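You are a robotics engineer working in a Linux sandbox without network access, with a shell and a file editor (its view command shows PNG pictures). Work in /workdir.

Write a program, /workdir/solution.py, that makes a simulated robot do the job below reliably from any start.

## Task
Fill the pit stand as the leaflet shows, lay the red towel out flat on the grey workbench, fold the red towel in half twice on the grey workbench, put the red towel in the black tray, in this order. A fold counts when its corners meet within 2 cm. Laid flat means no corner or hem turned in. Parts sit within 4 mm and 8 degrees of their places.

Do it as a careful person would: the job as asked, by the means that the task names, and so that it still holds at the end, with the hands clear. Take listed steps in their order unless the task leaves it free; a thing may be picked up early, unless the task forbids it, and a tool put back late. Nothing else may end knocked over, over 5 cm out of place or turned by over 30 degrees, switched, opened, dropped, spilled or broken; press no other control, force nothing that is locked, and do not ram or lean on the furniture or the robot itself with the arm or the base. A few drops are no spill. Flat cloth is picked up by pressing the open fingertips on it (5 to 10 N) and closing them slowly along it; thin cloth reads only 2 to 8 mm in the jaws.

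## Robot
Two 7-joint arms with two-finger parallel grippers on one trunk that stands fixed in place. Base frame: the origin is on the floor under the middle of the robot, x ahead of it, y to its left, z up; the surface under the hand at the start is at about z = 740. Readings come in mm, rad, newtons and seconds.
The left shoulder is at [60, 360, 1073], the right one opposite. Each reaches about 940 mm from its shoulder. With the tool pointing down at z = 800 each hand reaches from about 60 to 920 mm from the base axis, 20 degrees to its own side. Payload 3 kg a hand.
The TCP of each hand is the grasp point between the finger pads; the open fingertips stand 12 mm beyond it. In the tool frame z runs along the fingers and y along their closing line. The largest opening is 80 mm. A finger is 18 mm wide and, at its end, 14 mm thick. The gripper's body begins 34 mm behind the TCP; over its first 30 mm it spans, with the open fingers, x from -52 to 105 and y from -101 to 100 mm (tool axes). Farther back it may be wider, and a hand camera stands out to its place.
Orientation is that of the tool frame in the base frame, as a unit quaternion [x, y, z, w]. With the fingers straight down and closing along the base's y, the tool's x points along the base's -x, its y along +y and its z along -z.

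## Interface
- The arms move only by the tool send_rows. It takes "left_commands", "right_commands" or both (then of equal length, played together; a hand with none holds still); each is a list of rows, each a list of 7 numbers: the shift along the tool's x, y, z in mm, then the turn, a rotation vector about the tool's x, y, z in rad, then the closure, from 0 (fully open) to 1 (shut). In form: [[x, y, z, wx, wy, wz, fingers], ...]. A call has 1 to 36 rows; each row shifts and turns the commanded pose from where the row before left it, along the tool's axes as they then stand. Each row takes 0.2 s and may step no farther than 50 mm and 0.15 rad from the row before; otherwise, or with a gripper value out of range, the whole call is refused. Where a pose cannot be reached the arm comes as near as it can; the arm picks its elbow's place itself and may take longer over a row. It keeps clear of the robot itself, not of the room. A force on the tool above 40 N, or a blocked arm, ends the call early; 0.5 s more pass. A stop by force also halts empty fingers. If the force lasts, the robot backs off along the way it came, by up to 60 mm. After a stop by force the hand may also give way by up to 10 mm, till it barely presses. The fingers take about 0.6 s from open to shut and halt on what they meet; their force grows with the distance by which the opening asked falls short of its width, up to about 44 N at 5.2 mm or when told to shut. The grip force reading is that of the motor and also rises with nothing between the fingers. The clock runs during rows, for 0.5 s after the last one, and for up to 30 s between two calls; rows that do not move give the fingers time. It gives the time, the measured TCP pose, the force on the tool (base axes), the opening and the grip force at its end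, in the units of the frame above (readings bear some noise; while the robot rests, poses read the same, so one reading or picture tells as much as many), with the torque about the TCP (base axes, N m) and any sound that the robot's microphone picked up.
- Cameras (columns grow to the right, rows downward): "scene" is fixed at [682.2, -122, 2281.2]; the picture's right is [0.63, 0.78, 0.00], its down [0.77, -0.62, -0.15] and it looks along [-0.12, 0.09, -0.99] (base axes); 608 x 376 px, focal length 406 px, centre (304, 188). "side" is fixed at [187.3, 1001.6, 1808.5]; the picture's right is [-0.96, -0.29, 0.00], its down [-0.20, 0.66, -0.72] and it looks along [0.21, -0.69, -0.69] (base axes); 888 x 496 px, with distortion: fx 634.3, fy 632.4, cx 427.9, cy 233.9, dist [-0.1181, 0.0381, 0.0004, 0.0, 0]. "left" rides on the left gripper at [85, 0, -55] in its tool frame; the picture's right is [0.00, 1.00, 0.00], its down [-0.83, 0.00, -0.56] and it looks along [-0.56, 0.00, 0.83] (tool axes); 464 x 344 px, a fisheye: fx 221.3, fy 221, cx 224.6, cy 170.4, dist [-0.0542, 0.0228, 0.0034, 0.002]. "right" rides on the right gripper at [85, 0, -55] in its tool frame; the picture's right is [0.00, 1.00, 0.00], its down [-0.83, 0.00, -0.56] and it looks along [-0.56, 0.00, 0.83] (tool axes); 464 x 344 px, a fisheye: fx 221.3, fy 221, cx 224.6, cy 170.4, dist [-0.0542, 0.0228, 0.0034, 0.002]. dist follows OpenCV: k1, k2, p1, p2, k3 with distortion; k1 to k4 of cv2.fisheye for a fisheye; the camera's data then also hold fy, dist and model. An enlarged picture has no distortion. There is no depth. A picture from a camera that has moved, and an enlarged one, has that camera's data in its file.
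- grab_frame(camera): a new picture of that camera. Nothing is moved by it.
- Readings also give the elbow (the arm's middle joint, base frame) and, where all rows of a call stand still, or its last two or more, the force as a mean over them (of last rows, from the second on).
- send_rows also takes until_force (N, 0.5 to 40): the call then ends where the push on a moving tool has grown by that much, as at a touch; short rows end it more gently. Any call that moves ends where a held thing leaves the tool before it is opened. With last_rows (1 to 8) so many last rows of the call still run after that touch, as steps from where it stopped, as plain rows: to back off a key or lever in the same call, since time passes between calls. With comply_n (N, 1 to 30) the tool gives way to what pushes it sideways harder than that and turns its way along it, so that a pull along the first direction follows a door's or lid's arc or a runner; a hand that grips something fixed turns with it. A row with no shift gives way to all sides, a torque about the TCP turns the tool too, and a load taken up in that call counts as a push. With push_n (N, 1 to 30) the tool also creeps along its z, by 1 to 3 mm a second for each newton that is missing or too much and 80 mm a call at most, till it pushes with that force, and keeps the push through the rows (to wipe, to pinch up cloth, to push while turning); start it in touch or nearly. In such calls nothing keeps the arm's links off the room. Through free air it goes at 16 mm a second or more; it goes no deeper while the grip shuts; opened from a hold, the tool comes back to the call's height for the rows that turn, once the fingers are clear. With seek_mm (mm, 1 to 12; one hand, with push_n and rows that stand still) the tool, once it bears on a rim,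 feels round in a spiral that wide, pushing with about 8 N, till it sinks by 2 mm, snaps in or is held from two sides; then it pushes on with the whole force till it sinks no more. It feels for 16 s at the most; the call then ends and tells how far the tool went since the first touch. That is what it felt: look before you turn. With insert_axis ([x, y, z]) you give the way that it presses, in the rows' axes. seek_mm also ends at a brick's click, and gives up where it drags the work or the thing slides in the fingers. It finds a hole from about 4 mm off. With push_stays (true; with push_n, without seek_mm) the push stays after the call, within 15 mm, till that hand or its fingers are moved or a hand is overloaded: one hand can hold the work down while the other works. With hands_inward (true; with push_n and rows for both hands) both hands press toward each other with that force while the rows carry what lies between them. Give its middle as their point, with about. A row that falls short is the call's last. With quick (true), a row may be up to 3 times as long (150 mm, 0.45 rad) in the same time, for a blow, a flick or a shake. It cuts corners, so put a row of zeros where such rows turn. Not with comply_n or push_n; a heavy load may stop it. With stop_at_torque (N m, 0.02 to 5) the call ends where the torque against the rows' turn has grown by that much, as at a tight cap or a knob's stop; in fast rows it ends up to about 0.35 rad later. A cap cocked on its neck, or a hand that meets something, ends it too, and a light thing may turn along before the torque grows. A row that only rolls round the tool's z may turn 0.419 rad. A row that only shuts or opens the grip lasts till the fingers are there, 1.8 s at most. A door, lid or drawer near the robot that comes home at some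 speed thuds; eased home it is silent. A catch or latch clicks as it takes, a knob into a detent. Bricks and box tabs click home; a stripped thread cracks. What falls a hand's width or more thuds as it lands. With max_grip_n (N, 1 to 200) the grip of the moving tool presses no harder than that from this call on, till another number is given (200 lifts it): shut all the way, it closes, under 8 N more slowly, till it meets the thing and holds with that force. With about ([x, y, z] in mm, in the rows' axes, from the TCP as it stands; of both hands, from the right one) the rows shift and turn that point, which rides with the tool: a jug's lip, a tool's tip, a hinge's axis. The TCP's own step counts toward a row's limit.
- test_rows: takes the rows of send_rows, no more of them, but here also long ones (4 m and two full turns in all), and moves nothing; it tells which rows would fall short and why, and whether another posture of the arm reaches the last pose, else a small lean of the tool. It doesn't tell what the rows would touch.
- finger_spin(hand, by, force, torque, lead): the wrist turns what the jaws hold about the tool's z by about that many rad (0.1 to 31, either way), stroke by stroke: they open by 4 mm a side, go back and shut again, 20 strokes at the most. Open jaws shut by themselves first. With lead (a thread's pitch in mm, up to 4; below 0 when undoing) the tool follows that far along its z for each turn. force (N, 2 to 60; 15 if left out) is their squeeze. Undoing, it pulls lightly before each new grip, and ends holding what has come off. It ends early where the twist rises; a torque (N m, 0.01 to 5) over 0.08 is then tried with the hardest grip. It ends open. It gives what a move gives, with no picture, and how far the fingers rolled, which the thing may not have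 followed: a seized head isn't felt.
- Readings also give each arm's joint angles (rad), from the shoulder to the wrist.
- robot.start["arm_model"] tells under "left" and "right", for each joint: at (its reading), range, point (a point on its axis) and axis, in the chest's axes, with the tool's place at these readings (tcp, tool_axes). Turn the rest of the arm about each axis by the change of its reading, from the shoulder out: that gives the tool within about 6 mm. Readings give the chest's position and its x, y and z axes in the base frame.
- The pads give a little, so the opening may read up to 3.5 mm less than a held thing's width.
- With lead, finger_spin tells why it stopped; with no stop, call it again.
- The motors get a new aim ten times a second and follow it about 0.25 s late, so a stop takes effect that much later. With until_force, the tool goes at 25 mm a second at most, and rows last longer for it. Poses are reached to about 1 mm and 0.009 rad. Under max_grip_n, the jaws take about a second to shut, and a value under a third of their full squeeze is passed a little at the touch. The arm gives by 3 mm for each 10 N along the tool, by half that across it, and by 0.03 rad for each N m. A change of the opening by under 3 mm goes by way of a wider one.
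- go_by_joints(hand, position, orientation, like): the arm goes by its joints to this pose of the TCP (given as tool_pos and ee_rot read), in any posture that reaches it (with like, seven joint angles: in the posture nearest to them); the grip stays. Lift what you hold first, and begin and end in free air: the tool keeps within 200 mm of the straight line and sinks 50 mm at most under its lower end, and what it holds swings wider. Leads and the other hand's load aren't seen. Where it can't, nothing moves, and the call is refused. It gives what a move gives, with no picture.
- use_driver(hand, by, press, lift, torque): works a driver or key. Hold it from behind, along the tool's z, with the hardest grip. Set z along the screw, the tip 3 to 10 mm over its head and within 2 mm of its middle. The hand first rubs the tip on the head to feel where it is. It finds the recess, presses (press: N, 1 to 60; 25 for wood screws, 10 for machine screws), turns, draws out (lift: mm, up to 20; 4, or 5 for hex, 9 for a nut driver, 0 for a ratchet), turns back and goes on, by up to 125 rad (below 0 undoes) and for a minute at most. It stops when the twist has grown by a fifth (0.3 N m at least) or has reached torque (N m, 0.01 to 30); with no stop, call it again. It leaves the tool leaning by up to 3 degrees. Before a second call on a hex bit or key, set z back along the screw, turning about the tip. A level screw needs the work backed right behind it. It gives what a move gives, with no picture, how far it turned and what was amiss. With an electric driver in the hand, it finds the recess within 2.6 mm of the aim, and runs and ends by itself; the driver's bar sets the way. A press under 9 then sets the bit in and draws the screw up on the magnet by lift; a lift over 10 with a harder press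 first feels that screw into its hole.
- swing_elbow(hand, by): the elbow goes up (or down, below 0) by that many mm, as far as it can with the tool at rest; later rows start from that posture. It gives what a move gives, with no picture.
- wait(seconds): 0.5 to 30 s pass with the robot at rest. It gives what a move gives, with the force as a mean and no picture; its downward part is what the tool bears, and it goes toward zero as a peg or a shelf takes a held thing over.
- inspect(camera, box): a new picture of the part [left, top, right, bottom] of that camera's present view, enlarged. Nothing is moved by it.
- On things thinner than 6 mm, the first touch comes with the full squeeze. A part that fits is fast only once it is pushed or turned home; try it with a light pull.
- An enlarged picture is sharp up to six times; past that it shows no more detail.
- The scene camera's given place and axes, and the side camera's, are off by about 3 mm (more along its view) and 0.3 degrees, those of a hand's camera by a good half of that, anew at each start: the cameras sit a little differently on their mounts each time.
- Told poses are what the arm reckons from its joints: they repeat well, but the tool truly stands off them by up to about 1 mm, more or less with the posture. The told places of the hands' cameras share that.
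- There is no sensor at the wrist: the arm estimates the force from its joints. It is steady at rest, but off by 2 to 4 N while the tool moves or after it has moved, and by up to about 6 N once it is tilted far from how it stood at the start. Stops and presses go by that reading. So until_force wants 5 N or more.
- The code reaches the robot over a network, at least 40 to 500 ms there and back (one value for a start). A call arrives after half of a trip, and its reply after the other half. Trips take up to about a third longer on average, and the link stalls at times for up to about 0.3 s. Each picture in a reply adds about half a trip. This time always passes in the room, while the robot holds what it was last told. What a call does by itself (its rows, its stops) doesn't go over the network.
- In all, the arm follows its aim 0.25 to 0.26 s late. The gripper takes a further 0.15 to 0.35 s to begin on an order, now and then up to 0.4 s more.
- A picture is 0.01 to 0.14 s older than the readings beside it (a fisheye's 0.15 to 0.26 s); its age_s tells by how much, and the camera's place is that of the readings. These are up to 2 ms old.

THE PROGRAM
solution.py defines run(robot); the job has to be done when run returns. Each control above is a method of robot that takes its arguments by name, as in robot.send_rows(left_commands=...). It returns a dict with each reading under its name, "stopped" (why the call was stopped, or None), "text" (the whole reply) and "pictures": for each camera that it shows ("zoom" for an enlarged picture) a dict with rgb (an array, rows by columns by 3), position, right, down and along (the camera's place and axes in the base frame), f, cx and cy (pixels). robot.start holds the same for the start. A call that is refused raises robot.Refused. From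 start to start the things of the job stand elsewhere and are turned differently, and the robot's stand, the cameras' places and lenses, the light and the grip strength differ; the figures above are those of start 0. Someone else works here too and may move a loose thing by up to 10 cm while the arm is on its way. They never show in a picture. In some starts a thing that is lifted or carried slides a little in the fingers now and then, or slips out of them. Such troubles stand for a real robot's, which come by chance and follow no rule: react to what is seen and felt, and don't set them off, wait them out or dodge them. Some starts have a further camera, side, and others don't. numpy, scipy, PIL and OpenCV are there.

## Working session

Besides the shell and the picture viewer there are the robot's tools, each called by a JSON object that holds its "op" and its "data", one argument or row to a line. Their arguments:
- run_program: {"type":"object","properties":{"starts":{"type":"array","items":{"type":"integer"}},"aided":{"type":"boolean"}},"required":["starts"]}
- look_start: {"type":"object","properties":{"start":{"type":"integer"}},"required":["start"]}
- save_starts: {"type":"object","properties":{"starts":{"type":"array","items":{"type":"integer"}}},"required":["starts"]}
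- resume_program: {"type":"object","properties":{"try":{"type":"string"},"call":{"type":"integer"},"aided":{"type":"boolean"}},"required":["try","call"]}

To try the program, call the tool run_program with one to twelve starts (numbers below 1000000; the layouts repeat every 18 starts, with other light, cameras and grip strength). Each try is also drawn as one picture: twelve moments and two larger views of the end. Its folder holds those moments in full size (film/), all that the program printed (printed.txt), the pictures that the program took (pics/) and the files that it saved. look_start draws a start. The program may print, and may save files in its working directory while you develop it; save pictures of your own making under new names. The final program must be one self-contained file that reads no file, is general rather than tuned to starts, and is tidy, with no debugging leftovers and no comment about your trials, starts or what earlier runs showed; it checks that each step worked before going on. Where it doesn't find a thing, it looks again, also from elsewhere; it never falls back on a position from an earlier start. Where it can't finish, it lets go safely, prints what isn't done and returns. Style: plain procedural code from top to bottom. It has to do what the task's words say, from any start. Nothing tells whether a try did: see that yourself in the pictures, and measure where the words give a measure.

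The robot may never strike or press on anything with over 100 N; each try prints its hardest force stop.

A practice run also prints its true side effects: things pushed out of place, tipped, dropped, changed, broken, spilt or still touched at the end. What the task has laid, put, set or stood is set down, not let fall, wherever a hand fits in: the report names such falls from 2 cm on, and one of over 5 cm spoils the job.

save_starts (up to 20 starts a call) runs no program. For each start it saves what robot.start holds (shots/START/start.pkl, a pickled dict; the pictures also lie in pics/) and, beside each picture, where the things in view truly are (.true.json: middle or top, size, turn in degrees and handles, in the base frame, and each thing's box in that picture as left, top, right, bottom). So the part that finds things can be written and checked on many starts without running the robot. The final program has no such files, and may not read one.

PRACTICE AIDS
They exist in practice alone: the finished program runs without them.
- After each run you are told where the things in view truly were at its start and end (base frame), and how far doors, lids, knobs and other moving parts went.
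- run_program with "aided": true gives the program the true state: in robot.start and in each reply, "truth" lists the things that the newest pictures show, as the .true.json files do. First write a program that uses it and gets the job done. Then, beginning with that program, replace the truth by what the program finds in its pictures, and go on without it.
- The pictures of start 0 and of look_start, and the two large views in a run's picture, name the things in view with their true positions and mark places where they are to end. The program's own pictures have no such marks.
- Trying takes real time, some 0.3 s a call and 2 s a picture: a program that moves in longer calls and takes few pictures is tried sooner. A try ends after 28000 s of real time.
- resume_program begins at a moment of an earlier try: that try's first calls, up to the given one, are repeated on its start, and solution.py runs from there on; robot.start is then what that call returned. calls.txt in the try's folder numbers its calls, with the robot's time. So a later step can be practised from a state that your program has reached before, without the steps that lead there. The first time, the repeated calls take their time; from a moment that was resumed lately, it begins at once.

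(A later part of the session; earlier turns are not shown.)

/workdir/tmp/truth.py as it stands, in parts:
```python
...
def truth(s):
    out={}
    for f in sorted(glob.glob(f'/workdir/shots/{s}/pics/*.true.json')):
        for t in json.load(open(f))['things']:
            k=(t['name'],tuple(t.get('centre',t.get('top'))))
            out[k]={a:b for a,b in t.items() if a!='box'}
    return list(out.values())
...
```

```bash
cd /workdir && ls . src tmp runs && cat src/a_core.py
```

```text
.:
__pycache__
mk
pics
runs
shots
solution.py
src
start0
tmp

runs:
002_start10
003_start1
003_start12
003_start15
003_start3
003_start35
004_start3
005_start3
006_start3
007_start3
008_start10
008_start3
008_start5
009_start3
010_start3
011_start3
012_start1
013_start12
013_start15

src:
a_core.py
b_cam.py
dev.py
x0.py
x1.py

tmp:
a.png
kin.py
mont.py
ortho.py
scenes0.png
scenes1.png
t1.py
truth.py
"""Fill the pit stand, lay the red towel flat, fold it twice and put it in the tray.

Lengths are in mm. A pose is a 4 x 4 matrix in the base frame. Angles are in degrees,
except for joint angles and rotation vectors.
"""
import itertools

import cv2
import numpy as np
from scipy import ndimage
from scipy.optimize import least_squares
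from scipy.spatial.transform import Rotation

HANDS = ('left', 'right')
OTHER = {'left': 'right', 'right': 'left'}
SIDE = {'left': 1.0, 'right': -1.0}
BENCH_Z = 740.0
HOVER_Z = BENCH_Z + 210.0
UP = np.array([0.0, 0.0, 1.0])
FULL_OPENING = 80.0

# What the program has learned so far in this run.
S = {}


class Trouble(Exception):
    """A step did not work."""


# ---------------------------------------------------------------- poses

def unit(v):
    v = np.asarray(v, float)
    return v / (np.linalg.norm(v, axis=-1, keepdims=True) + 1e-12)


def length(v):
    return np.linalg.norm(v, axis=-1)


def heading(v):
    return float(np.degrees(np.arctan2(v[1], v[0])))


def way(angle):
    """The level unit vector with this heading."""
    return np.array([np.cos(np.radians(angle)), np.sin(np.radians(angle)), 0.0])


def wrap(angle, period=360.0):
    return (angle + period / 2) % period - period / 2


def at_height(p, z):
    return np.array([p[0], p[1], z], float)


def shift(x, y=None, z=None):
    pose = np.eye(4)
    pose[:3, 3] = x if y is None else (x, y, z)
    return pose


def turn(axis, angle):
    pose = np.eye(4)
    pose[:3, :3] = Rotation.from_rotvec(unit(axis) * np.radians(angle)).as_matrix()
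    return pose


def nudge(six):
    """The pose given by a shift and a rotation vector."""
    pose = shift(six[:3])
    pose[:3, :3] = Rotation.from_rotvec(six[3:]).as_matrix()
    return pose


def frame(origin, y_axis, z_axis):
    z = unit(z_axis)
    x = unit(np.cross(y_axis, z))
    pose = shift(origin)
    pose[:3, :3] = np.column_stack([x, np.cross(z, x), z])
    return pose


def inverse(pose):
    return np.linalg.inv(pose)


def place_of(pose):
    return pose[..., :3, 3].copy()


def carry(pose, points):
    return np.asarray(points, float) @ pose[:3, :3].T + pose[:3, 3]


def raised(pose, by):
    return shift(0, 0, by) @ pose


def raised_to(pose, z):
    return raised(pose, z - pose[2, 3])


def angle_between(a, b):
    return float(np.degrees(Rotation.from_matrix(a[:3, :3].T @ b[:3, :3]).magnitude()))


def pointing_down(place, camera_heading, lean=0.0):
    """A tool pose with its camera on the given side; a positive lean lowers the camera."""
    return frame(place, way(camera_heading - 90), -UP) @ turn([0, 1, 0], -lean)


def blend(a, b, parts):
    """Poses on the straight way from a to b."""
    parts = np.asarray(parts, float)[:, None]
    spin = Rotation.from_matrix(a[:3, :3].T @ b[:3, :3]).as_rotvec()
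    poses = np.tile(np.eye(4), (len(parts), 1, 1))
    poses[:, :3, :3] = a[:3, :3] @ Rotation.from_rotvec(parts * spin).as_matrix()
    poses[:, :3, 3] = a[:3, 3] + parts * (b[:3, 3] - a[:3, 3])
    return poses


def block(pose, size):
    """An obstacle: a box about the pose's origin."""
    return pose, np.asarray(size, float) / 2


def box_corners(centre, size):
    return np.asarray(centre, float) + np.array(list(itertools.product((-.5, .5), repeat=3))) * size


# ---------------------------------------------------------------- the arms' kinematics

# Balls that cover the right arm when it stands straight up: link, place from the shoulder, radius.
ARM_BALLS = np.array([
    (0, 0, 0, -270, 85), (1, 0, 0, -170, 64), (1, 0, -25, -90, 62), (1, 0, -70, 0, 62),
    (2, 0, 70, 0, 62), (2, 0, 0, 0, 62), (2, 0, 35, 80, 62), (2, 0, 0, 160, 62),
    (3, 0, 0, 230, 60), (3, 82, 60, 316, 55), (4, 82, 0, 316, 55), (4, 82, -60, 316, 55),
    (4, 30, -25, 375, 56), (5, 0, 0, 455, 60), (5, 0, 40, 520, 50), (5, 0, 75, 575, 40),
    (5, 0, 88, 635, 42), (5, 0, 82, 700, 52), (5, 0, 35, 700, 52), (6, 0, -5, 700, 52),
    (6, -45, 0, 700, 52), (6, -88, 0, 660, 50), (6, -88, 0, 715, 50), (7, -88, 0, 770, 48)], float)
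# Balls that cover the hand and its camera, and one finger at zero opening: place from the TCP, radius.
HAND_BALLS = np.array(
    [(-58, 0, -122, 32), (-28, 0, -60, 24), (86, 0, -58, 22), (55, 0, -78, 15)]
    + [(0, y, -55, 23) for y in (-82, -55, -28, 0, 28, 55, 82)]
    + [(0, y, -78, 28) for y in (-75, -38, 0, 38, 75)], float)
FINGER_BALLS = np.array([(0, 15, -28, 12), (0, 11, -12, 11), (0, 6, 4, 9)], float)
FIRST_HAND_BALL = len(ARM_BALLS)
FIRST_FINGER_BALL = FIRST_HAND_BALL + len(HAND_BALLS)
LOAD_BALLS = 3
RADII = np.concatenate([ARM_BALLS[:, 4], HAND_BALLS[:, 3], FINGER_BALLS[:, 3], FINGER_BALLS[:, 3],
                        [15.0] * LOAD_BALLS])
JOINT_MARGIN = 0.06
STRETCHED_ELBOW = 0.62
ARM_TO_ARM_GAP = 15.0


def link_motions(points, axes, angles):
    """How each link is moved when the joints turn by the angles (postures x 7)."""
    motions = [np.tile(np.eye(4), (len(angles), 1, 1))]
    for point, axis, angle in zip(points, axes, angles.T):
        skew = np.cross(np.eye(3), axis)
        step = motions[0].copy()
        step[:, :3, :3] += (np.sin(angle)[:, None, None] * skew
                            + (1 - np.cos(angle))[:, None, None] * (skew @ skew))
        step[:, :3, 3] = point - step[:, :3, :3] @ point
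        motions.append(motions[-1] @ step)
    return np.stack(motions, 1)


def read_arm(start, hand):
    """The arm's joints and tool as they stand with all joint angles at zero."""
    told = start['arm_model'][hand]
    chest = np.array(start['chest position'])
    points, axes = chest + told['point'], unit(told['axis'])
    tool = shift(chest + told['tcp'])
    tool[:3, :3] = Rotation.from_matrix(np.array(told['tool_axes']).T).as_matrix()
    back = link_motions(points, axes, -np.array([told['at']]))[0]
    limits = np.array(told['range']) + [JOINT_MARGIN, -JOINT_MARGIN]
    limits[3, 0] = STRETCHED_ELBOW
    return {'points': np.array([carry(m, p) for m, p in zip(back, points)]),
            'axes': np.array([m[:3, :3] @ a for m, a in zip(back, axes)]),
            'tool': back[7] @ tool, 'low': limits[:, 0], 'high': limits[:, 1]}


def shoulder(hand):
    return S['arms'][hand]['points'][0]


def tool_poses(hand, joints):
    arm = S['arms'][hand]
    return link_motions(arm['points'], arm['axes'], joints)[:, 7] @ arm['tool']


def solve_joints(hand, joints, goals, rounds, keep_first=False):
    """Moves each posture to its goal by the least joint motion, as the controller does."""
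    arm = S['arms'][hand]
    for done in range(rounds + 1):
        motions = link_motions(arm['points'], arm['axes'], joints)
        tool = motions[:, 7] @ arm['tool']
        spin = Rotation.from_matrix(goals[:, :3, :3] @ tool[:, :3, :3].transpose(0, 2, 1)).as_rotvec()
        miss = np.hstack([(goals[:, :3, 3] - tool[:, :3, 3]) / 300, spin])
        if done == rounds:
            return joints, length(miss) < 0.006
        axes = np.einsum('njab,jb->nja', motions[:, :7, :3, :3], arm['axes'])
        points = np.einsum('njab,jb->nja', motions[:, :7, :3, :3], arm['points']) + motions[:, :7, :3, 3]
        effect = np.concatenate([np.cross(axes, tool[:, None, :3, 3] - points) / 300, axes], 2)
        if keep_first:
            effect[:, 0] = 0
        gram = effect.transpose(0, 2, 1) @ effect + 1e-4 * np.eye(6)
        step = (effect @ np.linalg.solve(gram, miss[..., None]))[..., 0]
        joints = joints + step / np.maximum(1, np.abs(step).max(1, keepdims=True) / 0.5)


def ball_places(hand, joints, opening):
    """Where the balls of the arm, the hand and what it holds are (postures x balls x 3)."""
    arm = S['arms'][hand]
    finger = FINGER_BALLS[:, :3] + [0, opening / 2, 0]
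    on_tool = np.vstack([HAND_BALLS[:, :3], finger, finger * [1, -1, 1], S['load'][hand]])
    at_zero = np.vstack([arm['points'][0] + ARM_BALLS[:, 1:4] * [1, -SIDE[hand], 1], carry(arm['tool'], on_tool)])
    links = np.concatenate([ARM_BALLS[:, 0].astype(int), [7] * len(on_tool)])
    motions = link_motions(arm['points'], arm['axes'], joints)[:, links]
    return np.einsum('nkab,kb->nka', motions[..., :3, :3], at_zero) + motions[..., :3, 3]


def set_load(hand, ends=((0, 0, -50), (0, 0, -50))):
    """Tells the planner from where to where, in the tool frame, the held thing reaches."""
    S['load'][hand] = np.linspace(ends[0], ends[1], LOAD_BALLS)


def block_distance(obstacle, points):
    pose, half = obstacle
    beyond = np.abs((points - pose[:3, 3]) @ pose[:3, :3]) - half
    return length(np.maximum(beyond, 0)) + np.minimum(beyond.max(-1), 0)


def ball_gap(a, radii_a, b, radii_b):
    squares = (a * a).sum(-1)[..., :, None] + (b * b).sum(-1)[..., None, :] - 2 * a @ np.swapaxes(b, -1, -2)
    return (np.sqrt(np.maximum(squares, 0)) - radii_a[:, None] - radii_b).min((-1, -2))


def room_gap(balls, ignore=()):
    """The least gap from the arm to the bench, the known obstacles and its own base."""
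    spare = RADII + np.where(np.arange(len(RADII)) < FIRST_HAND_BALL, 10, 0)
    gap = (balls[:, 4:FIRST_FINGER_BALL, 2] - spare[4:FIRST_FINGER_BALL]).min(1) - BENCH_Z
    for name, obstacle in S['obstacles'].items():
        if name not in ignore:
            gap = np.minimum(gap, (block_distance(obstacle, balls[:, 7:]) - spare[7:]).min(1))
    return np.minimum(gap, ball_gap(balls[:, :7], RADII[:7], balls[:, 16:], RADII[16:]) - 25)


def arms_gap(balls, other_balls):
    """The least gap between the two arms, fingers and loads apart."""
    n = FIRST_FINGER_BALL
    return ball_gap(balls[..., :n, :], RADII[:n], other_balls[..., :n, :], RADII[:n]) - ARM_TO_ARM_GAP


def balls_now(hand):
    return ball_places(hand, joints_of(hand)[None], width_of(hand))


def gap_cost(gap):
    return 30.0 / (np.clip(gap, 0, 40) + 4.0)


def ways_to_do(hand, options, opening, ignore=(), alone=True):
    """The postures in which the arm gets through an option's poses, the best first.

    An option is a dict with 'poses' (equally many in each) and 'cost'.
    """
    arm = S['arms'][hand]
    swings = np.array([0, .4, -.4, .8, -.8, 1.2, -1.2, 1.6, -1.6])
    paths = np.array([np.concatenate([o['poses'][:1]] + [blend(a, b, (1 / 3, 2 / 3, 1)) for a, b
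                                                          in zip(o['poses'], o['poses'][1:])]) for o in options])
    which = np.repeat(np.arange(len(options)), len(swings))
    swing = np.tile(swings, len(options))
    first = paths[which, 0]
    wrist = first[:, :3, 3] - 207 * first[:, :3, 2] - shoulder(hand)
    bearing = np.arctan2(wrist[:, 1], wrist[:, 0])
    joints = np.tile([0, 0.3, 0, 2.1, 0, 0.9, 0], (len(which), 1))
    joints[:, 0] = -SIDE[hand] * (bearing + swing)
    joints[:, 2] = SIDE[hand] * swing
    roll = tool_poses(hand, joints)[:, :3, :3].transpose(0, 2, 1) @ first[:, :3, :3]
    joints[:, 6] = -SIDE[hand] * np.arctan2(roll[:, 1, 0] - roll[:, 0, 1], roll[:, 0, 0] + roll[:, 1, 1])
    joints, _ = solve_joints(hand, joints, first, 12, keep_first=True)
    middle = (arm['low'] + arm['high']) / 2
    joints = middle + wrap(joints - middle, 2 * np.pi)
    track, least = joints[:, None][:, :0], np.full(len(which), np.inf)
    for k in range(paths.shape[1]):
        joints, good = solve_joints(hand, joints, paths[which, k], 3)
        balls = ball_places(hand, joints, opening)
        least = np.minimum(least, room_gap(balls, ignore))
        if alone:
            least = np.minimum(least, arms_gap(balls, balls_now(OTHER[hand])))
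        good &= (least > 0) & (joints > arm['low']).all(1) & (joints < arm['high']).all(1)
        track = np.concatenate([track, joints[:, None]], 1)
        joints, track, least, which, swing = (a[good] for a in (joints, track, least, which, swing))
        if not len(which):
            return []
    slack = np.minimum(track - arm['low'], arm['high'] - track).min((1, 2))
    cost = (np.array([options[i]['cost'] for i in which]) + gap_cost(least) + np.abs(swing)
            + 0.2 / (np.minimum(slack, 0.5) + 0.06) + 0.15 * np.abs(track[:, 0] - joints_of(hand)).max(1))
    return [dict(options[which[i]], cost=cost[i], joints=track[i]) for i in np.argsort(cost)]


def best_pair(options, opening, ignore=()):
    """The best way for both arms to get through their poses together, or None."""
    ways = {h: ways_to_do(h, options[h], opening, ignore, alone=False)[:60] for h in HANDS}
    if not all(ways.values()):
        return None
    balls = {h: np.array([ball_places(h, w['joints'], opening) for w in ways[h]], np.float32) for h in HANDS}
    right_costs = np.array([w['cost'] for w in ways['right']])
    best = None
    for left, left_balls in zip(ways['left'], balls['left']):
        if best and left['cost'] + right_costs[0] + gap_cost(np.inf) >= best['cost']:
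            break
        gap = arms_gap(balls['right'], left_balls).min(1)
        cost = np.where(gap > 0, left['cost'] + right_costs + gap_cost(gap), np.inf)
        if cost.min() < (best['cost'] if best else np.inf):
            best = {'cost': cost.min(), 'left': left, 'right': ways['right'][cost.argmin()]}
    return best


# ---------------------------------------------------------------- moving

def pose_of(hand):
    pose = shift(S['now'][hand + '_tool_pos'])
    pose[:3, :3] = Rotation.from_quat(S['now'][hand + '_ee_rot']).as_matrix()
    return pose


def joints_of(hand):
    return np.array(S['now'][hand + '_joint angles'])


def width_of(hand):
    return S['now'][hand + '_width']


def force_on(hand):
    return np.array(S['now'][hand + '_ft_force'])


def call(control, **arguments):
    """Uses one of the robot's controls and keeps its readings."""
    try:
        reply = getattr(S['robot'], control)(**arguments)
    except S['robot'].Refused as refusal:
        raise Trouble(f'{control} was refused: {refusal}')
    S['now'].update(reply)
    return reply


def move(steps, pace=40.0, may_stop=False, **manner):
    """Takes one hand or both through their steps; tells why it was stopped, or None.

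    A step is a pose to go to in a straight line, or an opening to take for one row.
    The pace is in mm a row.
    """
    rows = {h: [] for h in steps}
    last = {h: pose_of(h) for h in steps}
    for goals in zip(*steps.values()):
        count = 1
        for hand, goal in zip(steps, goals):
            if np.ndim(goal):
                count = max(count, int(np.ceil(max(length(place_of(goal - last[hand])) / pace,
                                                   angle_between(last[hand], goal) / 8.0))))
        for hand, goal in zip(steps, goals):
            if not np.ndim(goal):
                S['opening'][hand], goal = float(np.clip(goal, 0, FULL_OPENING)), last[hand]
            for pose in blend(last[hand], goal, np.arange(1, count + 1) / count):
                change = inverse(last[hand]) @ pose
                rows[hand].append([*change[:3, 3].tolist(), *Rotation.from_matrix(change[:3, :3]).as_rotvec().tolist(),
                                   1 - S['opening'][hand] / FULL_OPENING])
                last[hand] = pose
    for begin in range(0, max(map(len, rows.values())), 36):
        stopped = call('send_rows', **{h + '_commands': r[begin:begin + 36] for h, r in rows.items()},
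                       **manner)['stopped']
        if stopped and not may_stop:
            raise Trouble(stopped)
        if stopped:
            return stopped
    return None


def joint_way_gap(hand, a, b):
    balls = ball_places(hand, np.linspace(a, b, 25)[2:-2], width_of(hand))
    lowest = (balls[:, FIRST_HAND_BALL:, 2] - RADII[FIRST_HAND_BALL:]).min(1)
    sag = lowest.min() - min(lowest[0] - 20, lowest[-1] - 20, BENCH_Z + 100)
    return min(room_gap(balls).min(), arms_gap(balls, balls_now(OTHER[hand])).min(), sag)


def go_by_joints(hand, goal):
    begin = joints_of(hand)
    poses = tool_poses(hand, np.linspace(begin, goal, 3))
    bulge = place_of(poses[1] - (poses[0] + poses[2]) / 2)
    legs = 1 if length(bulge) < 120 else 3
    for joints in np.linspace(begin, goal, legs + 1)[1:]:
        pose = tool_poses(hand, joints[None])[0]
        stopped = call('go_by_joints', hand=hand, position=pose[:3, 3].tolist(), like=joints.tolist(),
                       orientation=Rotation.from_matrix(pose[:3, :3]).as_quat().tolist())['stopped']
        if stopped:
            raise Trouble(stopped)


def travel(hand, goal):
    """Brings the arm into a posture by a clear way."""
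    begin = joints_of(hand)
    if np.abs(goal - begin).max() < 0.01:
        return
    if joint_way_gap(hand, begin, goal) < 12:
        halfway = (begin + goal) / 2
        detours = [halfway + [SIDE[hand] * aside, -back, 0, -back * straighten, 0, 0, 0]
                   for back in (0, .2, .4, .7) for aside in (0, -.3, .3, -.6) for straighten in (0, .7, -.7)]
        detours = np.clip(detours, S['arms'][hand]['low'], S['arms'][hand]['high'])
        gaps = [min(joint_way_gap(hand, begin, d), joint_way_gap(hand, d, goal), 15) for d in detours]
        if max(gaps) < 0:
            raise Trouble(f'the {hand} arm has no clear way')
        if np.argmax(gaps):
            go_by_joints(hand, detours[np.argmax(gaps)])
    go_by_joints(hand, goal)


def rise(hand, z=HOVER_Z):
    """Lifts the hand straight up, as near to the height as the arm can go."""
    pose, joints = pose_of(hand), joints_of(hand)[None]
    arm, top = S['arms'][hand], pose[2, 3]
    for height in np.linspace(top, z, 9)[1:]:
        joints, good = solve_joints(hand, joints, raised_to(pose, height)[None], 3)
        if not good[0] or (joints < arm['low'] - 0.04).any() or (joints > arm['high'] + 0.04).any():
            break
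        top = height
    if top > pose[2, 3] + 5:
        move({hand: [raised_to(pose, top)]})


def go_to_one_of(hand, options, opening=None, ignore=()):
    """Brings the hand to the first pose of the best option and returns that option."""
    ways = ways_to_do(hand, options, width_of(hand) if opening is None else opening, ignore)
    if not ways:
        raise Trouble(f'the {hand} hand cannot reach {place_of(options[0]["poses"][-1]).round()}')
    travel(hand, ways[0]['joints'][0])
    return ways[0]


def park(hand):
    """Takes the arm out of the way of the other arm and of the scene camera."""
    place = shoulder(hand) + {'left': (130, 330, -60), 'right': (330, 20, -40)}[hand]
    if length(place_of(pose_of(hand)) - place) > 20:
        rise(hand)
        camera = heading(place - shoulder(hand)) + 180
        go_to_one_of(hand, [{'poses': [pointing_down(place, camera)], 'cost': 0}])


def prepare(robot):
    S.clear()
    S.update(robot=robot, now=dict(robot.start), obstacles={}, load={},
             arms={h: read_arm(robot.start, h) for h in HANDS},
             opening={h: robot.start[h + '_width'] for h in HANDS})
    for hand in HANDS:
        set_load(hand)
```

```bash
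cd /workdir && cat src/b_cam.py src/dev.py src/x1.py mk tmp/mont.py tmp/truth.py tmp/t1.py; ls runs/013_start15 runs/013_start15/pics
```

```text
# ---------------------------------------------------------------- cameras

def camera_pose(picture):
    return frame(picture['position'], picture['down'], picture['along'])


def read_cameras():
    pictures = S['robot'].start['pictures']
    S['cameras'] = {name: dict(p, pose=camera_pose(p)) for name, p in pictures.items()}
    S['fixed'] = [name for name in ('scene', 'side') if name in pictures]
    S['mount'] = {h: inverse(pose_of(h)) @ S['cameras'][h]['pose'] for h in HANDS}
    S['trim'] = {name: np.eye(4) for name in pictures}


def project(view, points):
    local = (np.asarray(points, float) - view['pose'][:3, 3]) @ view['pose'][:3, :3]
    if view.get('model') == 'fisheye':
        off_axis = length(local[..., :2]) + 1e-9
        angle = np.arctan2(off_axis, local[..., 2])
        scale = angle * np.polyval([*view['dist'][::-1], 1], angle ** 2) / off_axis
    else:
        scale = 1 / np.maximum(local[..., 2], 1.0)
        if view.get('model') == 'radial':
            scale = scale * np.polyval([*view['dist'][1::-1], 1], (length(local[..., :2]) * scale) ** 2)
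    return local[..., :2] * scale[..., None] * (view['f'], view.get('fy', view['f'])) + (view['cx'], view['cy']) - 0.5


def rays(view, pixels):
    flat = (np.asarray(pixels, float) + 0.5 - (view['cx'], view['cy'])) / view['f']
    return unit(flat @ view['pose'][:3, :2].T + view['pose'][:3, 2])


def on_level(view, pixels, z):
    """Where the pixels of an enlarged picture lie on the level plane at height z."""
    ray, eye = rays(view, pixels), place_of(view['pose'])
    return eye + ray * (z - eye[2]) / np.minimum(ray[..., 2:], -1e-3)


def look(camera, points):
    """An enlarged picture that shows the points."""
    whole = S['cameras'][camera]
    if camera in HANDS:
        whole = dict(whole, pose=pose_of(camera) @ S['mount'][camera])
    pixels, size = project(whole, points), np.array(whole['rgb'].shape[1::-1])
    low = np.clip(pixels.min(0), 0, size - 24)
    high = np.clip(pixels.max(0), low + 24, size)
    view = call('inspect', camera=camera, box=[int(v) for v in (*low, *high)])['pictures']['zoom']
    return dict(view, camera=camera, pose=camera_pose(view) @ S['trim'][camera])


def in_picture(view, pixels, border=2):
    return ((pixels >= border) & (pixels <= np.array(view['rgb'].shape[1::-1]) - 1 - border)).all(-1)


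def sample(image, pixels):
    """The image's values at pixels of any shape, between the pixel centres too."""
    grid = np.asarray(pixels, np.float32).reshape(len(pixels), -1, 2)
    values = cv2.remap(image, grid, None, cv2.INTER_LINEAR, borderMode=cv2.BORDER_REPLICATE)
    return values.reshape(np.shape(pixels)[:-1] + image.shape[2:])


import pickle, time
np.set_printoptions(precision=1, suppress=True, linewidth=200)
def log(*a):
    with open('log.txt','a') as f: print('%6.1f #%d'%(S['now'].get('time_s',0),S.get('ncall',0)),*a,file=f)
_call=call
def call(control,**a):
    S['ncall']=S.get('ncall',0)+1
    r=_call(control,**a)
    for l in r['text'].split('\n'):
        if not l.startswith(('left_','right_','time_s','chest','left joints','right joints','stops so')) and len(l)>6 and 'of its own' not in l: log('  >>',control,l[:260])
    for t in r.get('truth') or []:
        S.setdefault('truth',{})[t['name']]=t
    return r
_look=look
def look(camera,points):
    v=_look(camera,points); S['nview']=n=S.get('nview',0)+1; v['n']=n
    pickle.dump(dict(v,now={k:x for k,x in S['now'].items() if k not in('pictures','text','arm_model')}),open('v%03d.pkl'%n,'wb')); log('view',n,camera)
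    return v
def run(robot):
    prepare(robot); read_cameras()
    T=robot.start['truth']; b=[t for t in T if t['name']=='grey workbench'][0]['top']
    S['obstacles']['leaflet']=block(shift(b[0]+190,b[1]+160,870),(120,420,265))
    park('right')
    st=np.array([t for t in T if t['name']=='pit stand'][0]['centre'])
    def view(p,heads,z,size,lean=0):
        o=[]
        for a in heads:
            for l in (lean,lean-15,lean+15):
                o.append({'poses':[pointing_down(at_height(p,z),a,l)],'cost':abs(l-lean)/5})
        try: go_to_one_of('left',o)
        except Trouble as e: print(e); return
        look('left',box_corners(p,size))
    for a in (180,90,0,270): view(st,[a],950,(130,230,22))
    view(st,[180],880,(100,100,22))
    for t in T:
        if any(k in t['name'] for k in ('tube','battery','silver','orange nut')):
            view(np.array(t['centre']),[180,150,210],950,(100,100,60)); view(np.array(t['centre']),[180,150,210],860,(60,60,70)); rise('left')
#!/bin/bash
cd /workdir; : > solution.py; for p in "$@"; do cat src/$p.py >> solution.py; done; python3 -m py_compile solution.py
import cv2,numpy as np,sys,glob,os
# mont.py cols width files...
cols,w=int(sys.argv[1]),int(sys.argv[2]); fs=sys.argv[3:]
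ims=[cv2.imread(f) for f in fs]; ims=[cv2.resize(i,(w,int(i.shape[0]*w/i.shape[1])),interpolation=cv2.INTER_AREA) for i in ims]
for i,f in zip(ims,fs): cv2.putText(i,f.replace('runs/','').replace('pics/','').replace('.png','').replace('start','')[-28:],(3,12),0,0.4,(0,255,255),1)
rows=[]
for k in range(0,len(ims),cols):
    r=ims[k:k+cols]; h=max(i.shape[0] for i in r); R=np.zeros((h,w*cols,3),np.uint8)
    for j,i in enumerate(r): R[:i.shape[0],j*w:(j+1)*w]=i
    rows.append(R)
cv2.imwrite('/workdir/tmp/a.png',np.vstack(rows))
import json,glob
def truth(s):
    out={}
    for f in sorted(glob.glob(f'/workdir/shots/{s}/pics/*.true.json')):
        for t in json.load(open(f))['things']:
            k=(t['name'],tuple(t.get('centre',t.get('top'))))
            out[k]={a:b for a,b in t.items() if a!='box'}
    return list(out.values())
if __name__=='__main__':
    for s in range(18):
        print('---',s)
        for t in truth(s):
            print('  ',t['name'],[int(x) for x in t.get('centre',t.get('top'))],[int(x) for x in t.get('size',[])],t.get('yaw',''),t.get('tilt',''),t.get('lies_open',''))
import pickle,time,json
exec(open('/workdir/src/a_core.py').read())
exec('def project'+open('/workdir/src/x0.py').read().split('def project')[1].split('def camera_now')[0])
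np.set_printoptions(precision=2,suppress=True,linewidth=200)
class R: pass
ims=[]
for s,c in ((0,'side'),(14,'side'),(8,'side'),(6,'scene')):
    r=R(); r.start=pickle.load(open(f'shots/{s}/start.pkl','rb')); prepare(r)
    p=r.start['pictures'][c]; im=p['rgb'][:,:,::-1].copy()
    for h in HANDS:
        for b,rad in zip(balls_now(h)[0],RADII):
            u=project(p,b); cv2.circle(im,tuple(u.astype(int)),int(rad*p['f']/((b-p['position'])@p['along'])),(0,0,255),1)
    ims.append(cv2.resize(im,(800,460)))
cv2.imwrite('tmp/a.png',np.vstack([np.hstack(ims[:2]),np.hstack(ims[2:])]))
q=np.array([[-2.173, 1.304, 2.138, 3.032, -0.981, 1.367, 0.869]]); b=ball_places('left',q,80); print('self',ball_gap(b[:, :7], RADII[:7], b[:, 16:], RADII[16:]))
for xy in ((275,335),(300,386),(350,386),(500,250),(776,153)):
  for lean in (0,15,-15,-30):
    t=time.time(); o=[{'poses':[pointing_down([*xy,z],a,lean) for z in (930,790)],'cost':0,'a':a} for a in range(0,360,30)]
    w=ways_to_do('left',o,40); print(xy,lean,'%.2fs'%(time.time()-t),len(w),sorted({x['a'] for x in w}),w and (w[0]['a'],w[0]['cost'].round(1),w[0]['joints'][0]))
runs/013_start15:
calls.txt
film
film.png
log.txt
pics
printed.txt
solution.py
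v001.pkl
v002.pkl
v003.pkl
v004.pkl
v005.pkl
v006.pkl
v007.pkl
v008.pkl
v009.pkl
v010.pkl
v011.pkl
v012.pkl
v013.pkl
v014.pkl
v015.pkl
v016.pkl
v017.pkl
v018.pkl
v019.pkl

runs/013_start15/pics:
000_left.json
000_left.png
000_right.json
000_right.png
000_scene.json
000_scene.png
000_side.json
000_side.png
003_zoom.json
003_zoom.png
006_zoom.json
006_zoom.png
008_zoom.json
008_zoom.png
011_zoom.json
011_zoom.png
014_zoom.json
014_zoom.png
016_zoom.json
016_zoom.png
018_zoom.json
018_zoom.png
022_zoom.json
022_zoom.png
025_zoom.json
025_zoom.png
028_zoom.json
028_zoom.png
030_zoom.json
030_zoom.png
034_zoom.json
034_zoom.png
036_zoom.json
036_zoom.png
040_zoom.json
040_zoom.png
042_zoom.json
042_zoom.png
045_zoom.json
045_zoom.png
048_zoom.json
048_zoom.png
051_zoom.json
051_zoom.png
053_zoom.json
053_zoom.png
```

```bash
cd /workdir && python3 tmp/mont.py 4 400 runs/013_start15/pics/0{03,06,08,11,14,16,18,22,25,28,30,34}_zoom.png; cat runs/013_start15/log.txt | head -40; python3 -c "
import sys; sys.path.insert(0,'tmp')
from truth import truth
for t in truth(15): print(t)"
```

```text
   4.2 #3 view 1 left
   7.2 #5 view 2 left
  10.2 #7 view 3 left
  13.1 #9 view 4 left
  19.4 #11 view 5 left
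  21.1 #13 view 6 left
  24.4 #15 view 7 left
  28.4 #18 view 8 left
  29.8 #20 view 9 left
  33.2 #23 view 10 left
  34.4 #25 view 11 left
  36.9 #28 view 12 left
  38.1 #30 view 13 left
  40.9 #33 view 14 left
  42.0 #35 view 15 left
  45.4 #38 view 16 left
  46.7 #40 view 17 left
  50.1 #43 view 18 left
  51.3 #45 view 19 left
{'name': 'pit stand', 'centre': [351.0, 114.0, 751.0], 'size': [210.0, 104.0, 22.0], 'yaw': -102.0, 'tilt': 0, 'foot_top_z': [740.0, 762.0]}
{'name': 'red oil tube', 'centre': [364.0, 268.0, 779.0], 'size': [25.0, 25.0, 78.0], 'yaw': 78.0, 'tilt': 0, 'foot_top_z': [740.0, 818.0]}
{'name': 'yellow oil tube', 'centre': [423.0, 361.0, 779.0], 'size': [25.0, 25.0, 78.0], 'yaw': -43.0, 'tilt': 0, 'foot_top_z': [740.0, 818.0]}
{'name': 'green oil tube', 'centre': [670.0, 334.0, 753.0], 'size': [25.0, 25.0, 78.0], 'yaw': -80.0, 'tilt': 90, 'foot_top_z': [736.0, 769.0]}
{'name': 'hard case battery', 'centre': [648.0, 236.0, 769.0], 'size': [18.0, 33.0, 58.0], 'yaw': -18.0, 'tilt': 0, 'foot_top_z': [740.0, 798.0]}
{'name': 'hard case battery', 'centre': [614.0, 44.0, 769.0], 'size': [18.0, 33.0, 58.0], 'yaw': 69.0, 'tilt': 0, 'foot_top_z': [740.0, 798.0]}
{'name': 'purple nut driver', 'centre': [496.0, 190.0, 754.0], 'size': [19.0, 16.0, 92.0], 'yaw': -90.0, 'tilt': 90, 'foot_top_z': [746.0, 762.0]}
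{'name': 'orange nut driver', 'centre': [496.0, 286.0, 754.0], 'size': [19.0, 16.0, 92.0], 'yaw': -90.0, 'tilt': 90, 'foot_top_z': [746.0, 762.0]}
{'name': 'teal nut driver', 'centre': [496.0, 94.0, 754.0], 'size': [19.0, 16.0, 92.0], 'yaw': -90.0, 'tilt': 90, 'foot_top_z': [746.0, 762.0]}
{'name': 'pink nut driver', 'centre': [496.0, 238.0, 754.0], 'size': [19.0, 16.0, 92.0], 'yaw': -90.0, 'tilt': 90, 'foot_top_z': [746.0, 762.0]}
{'name': 'silver nut driver', 'centre': [496.0, 142.0, 754.0], 'size': [19.0, 16.0, 92.0], 'yaw': -90.0, 'tilt': 90, 'foot_top_z': [746.0, 762.0]}
{'name': 'red towel', 'centre': [692.0, -433.0, 758.0], 'corners': [[585.0, -483.0, 754.0], [805.0, -529.0, 744.0], [779.0, -334.0, 743.0], [680.0, -331.0, 743.0]], 'top_z': 799.0, 'own_corners': [[673.0, -415.0, 743.0], [582.0, -474.0, 743.0], [805.0, -529.0, 744.0], [739.0, -288.0, 744.0]], 'lies_open': 0.37}
{'name': 'grey workbench', 'top': [670.0, -60.0, 740.0], 'size': [1230.0, 820.0], 'yaw': 90.0}
{'name': 'towel tray', 'top': [413.0, -332.0, 744.0], 'size': [214.0, 204.0], 'yaw': -93.0}
{'name': 'black tray', 'centre': [413.0, -332.0, 755.0], 'size': [220.0, 210.0, 30.0], 'yaw': -93.0, 'tilt': 0, 'foot_top_z': [740.0, 770.0]}
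{'name': 'pit stand leaflet', 'centre': [822.0, 93.0, 873.0], 'size': [420.0, 193.0, 265.0], 'yaw': -95.0, 'tilt': 0, 'foot_top_z': [740.0, 1005.0]}
```

View /workdir/tmp/a.png

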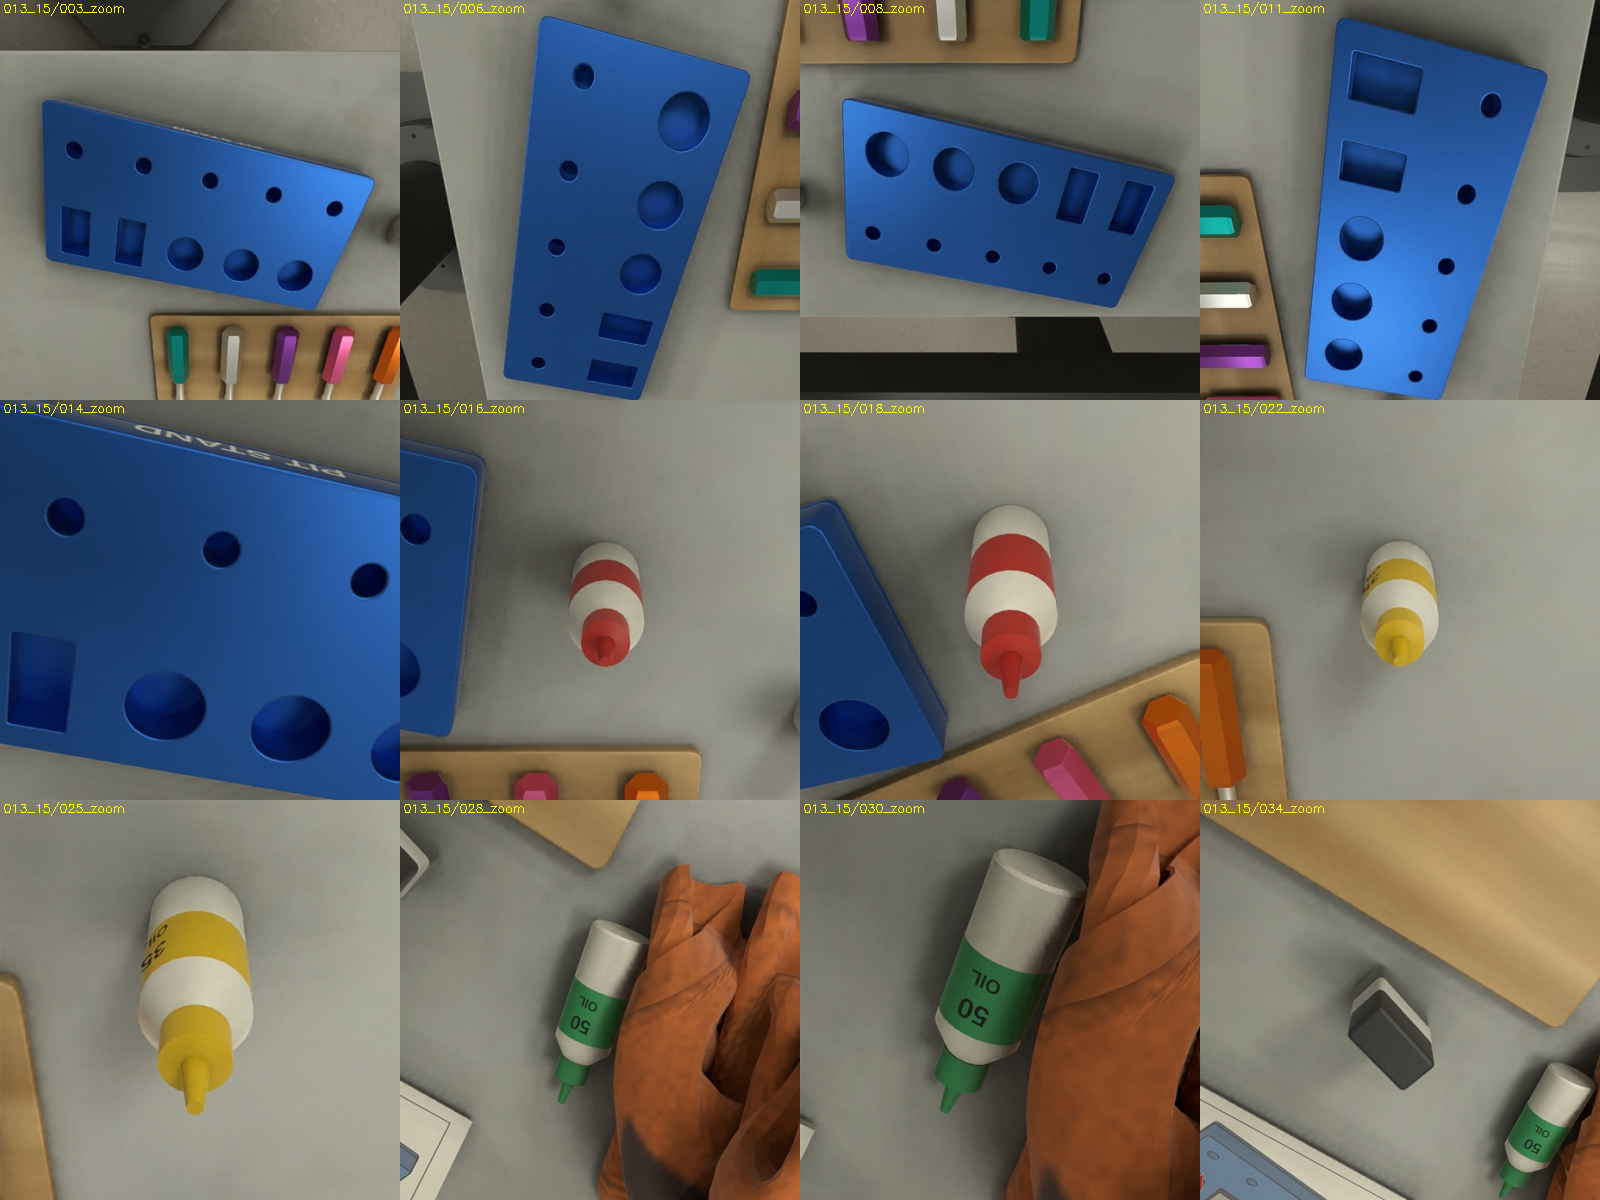

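```bash
cd /workdir && ls runs/002_start10; python3 tmp/mont.py 4 400 runs/013_start15/pics/0{36,40,42,45,48,51,53}_zoom.png runs/002_start10/leaf*.png
```

```text
calls.txt
film
film.png
kit.png
leaf.png
leaf2.png
leaf3.png
leaf4.png
leaf5.png
leaf6.png
lz.png
pics
printed.txt
solution.py
towel.png
```

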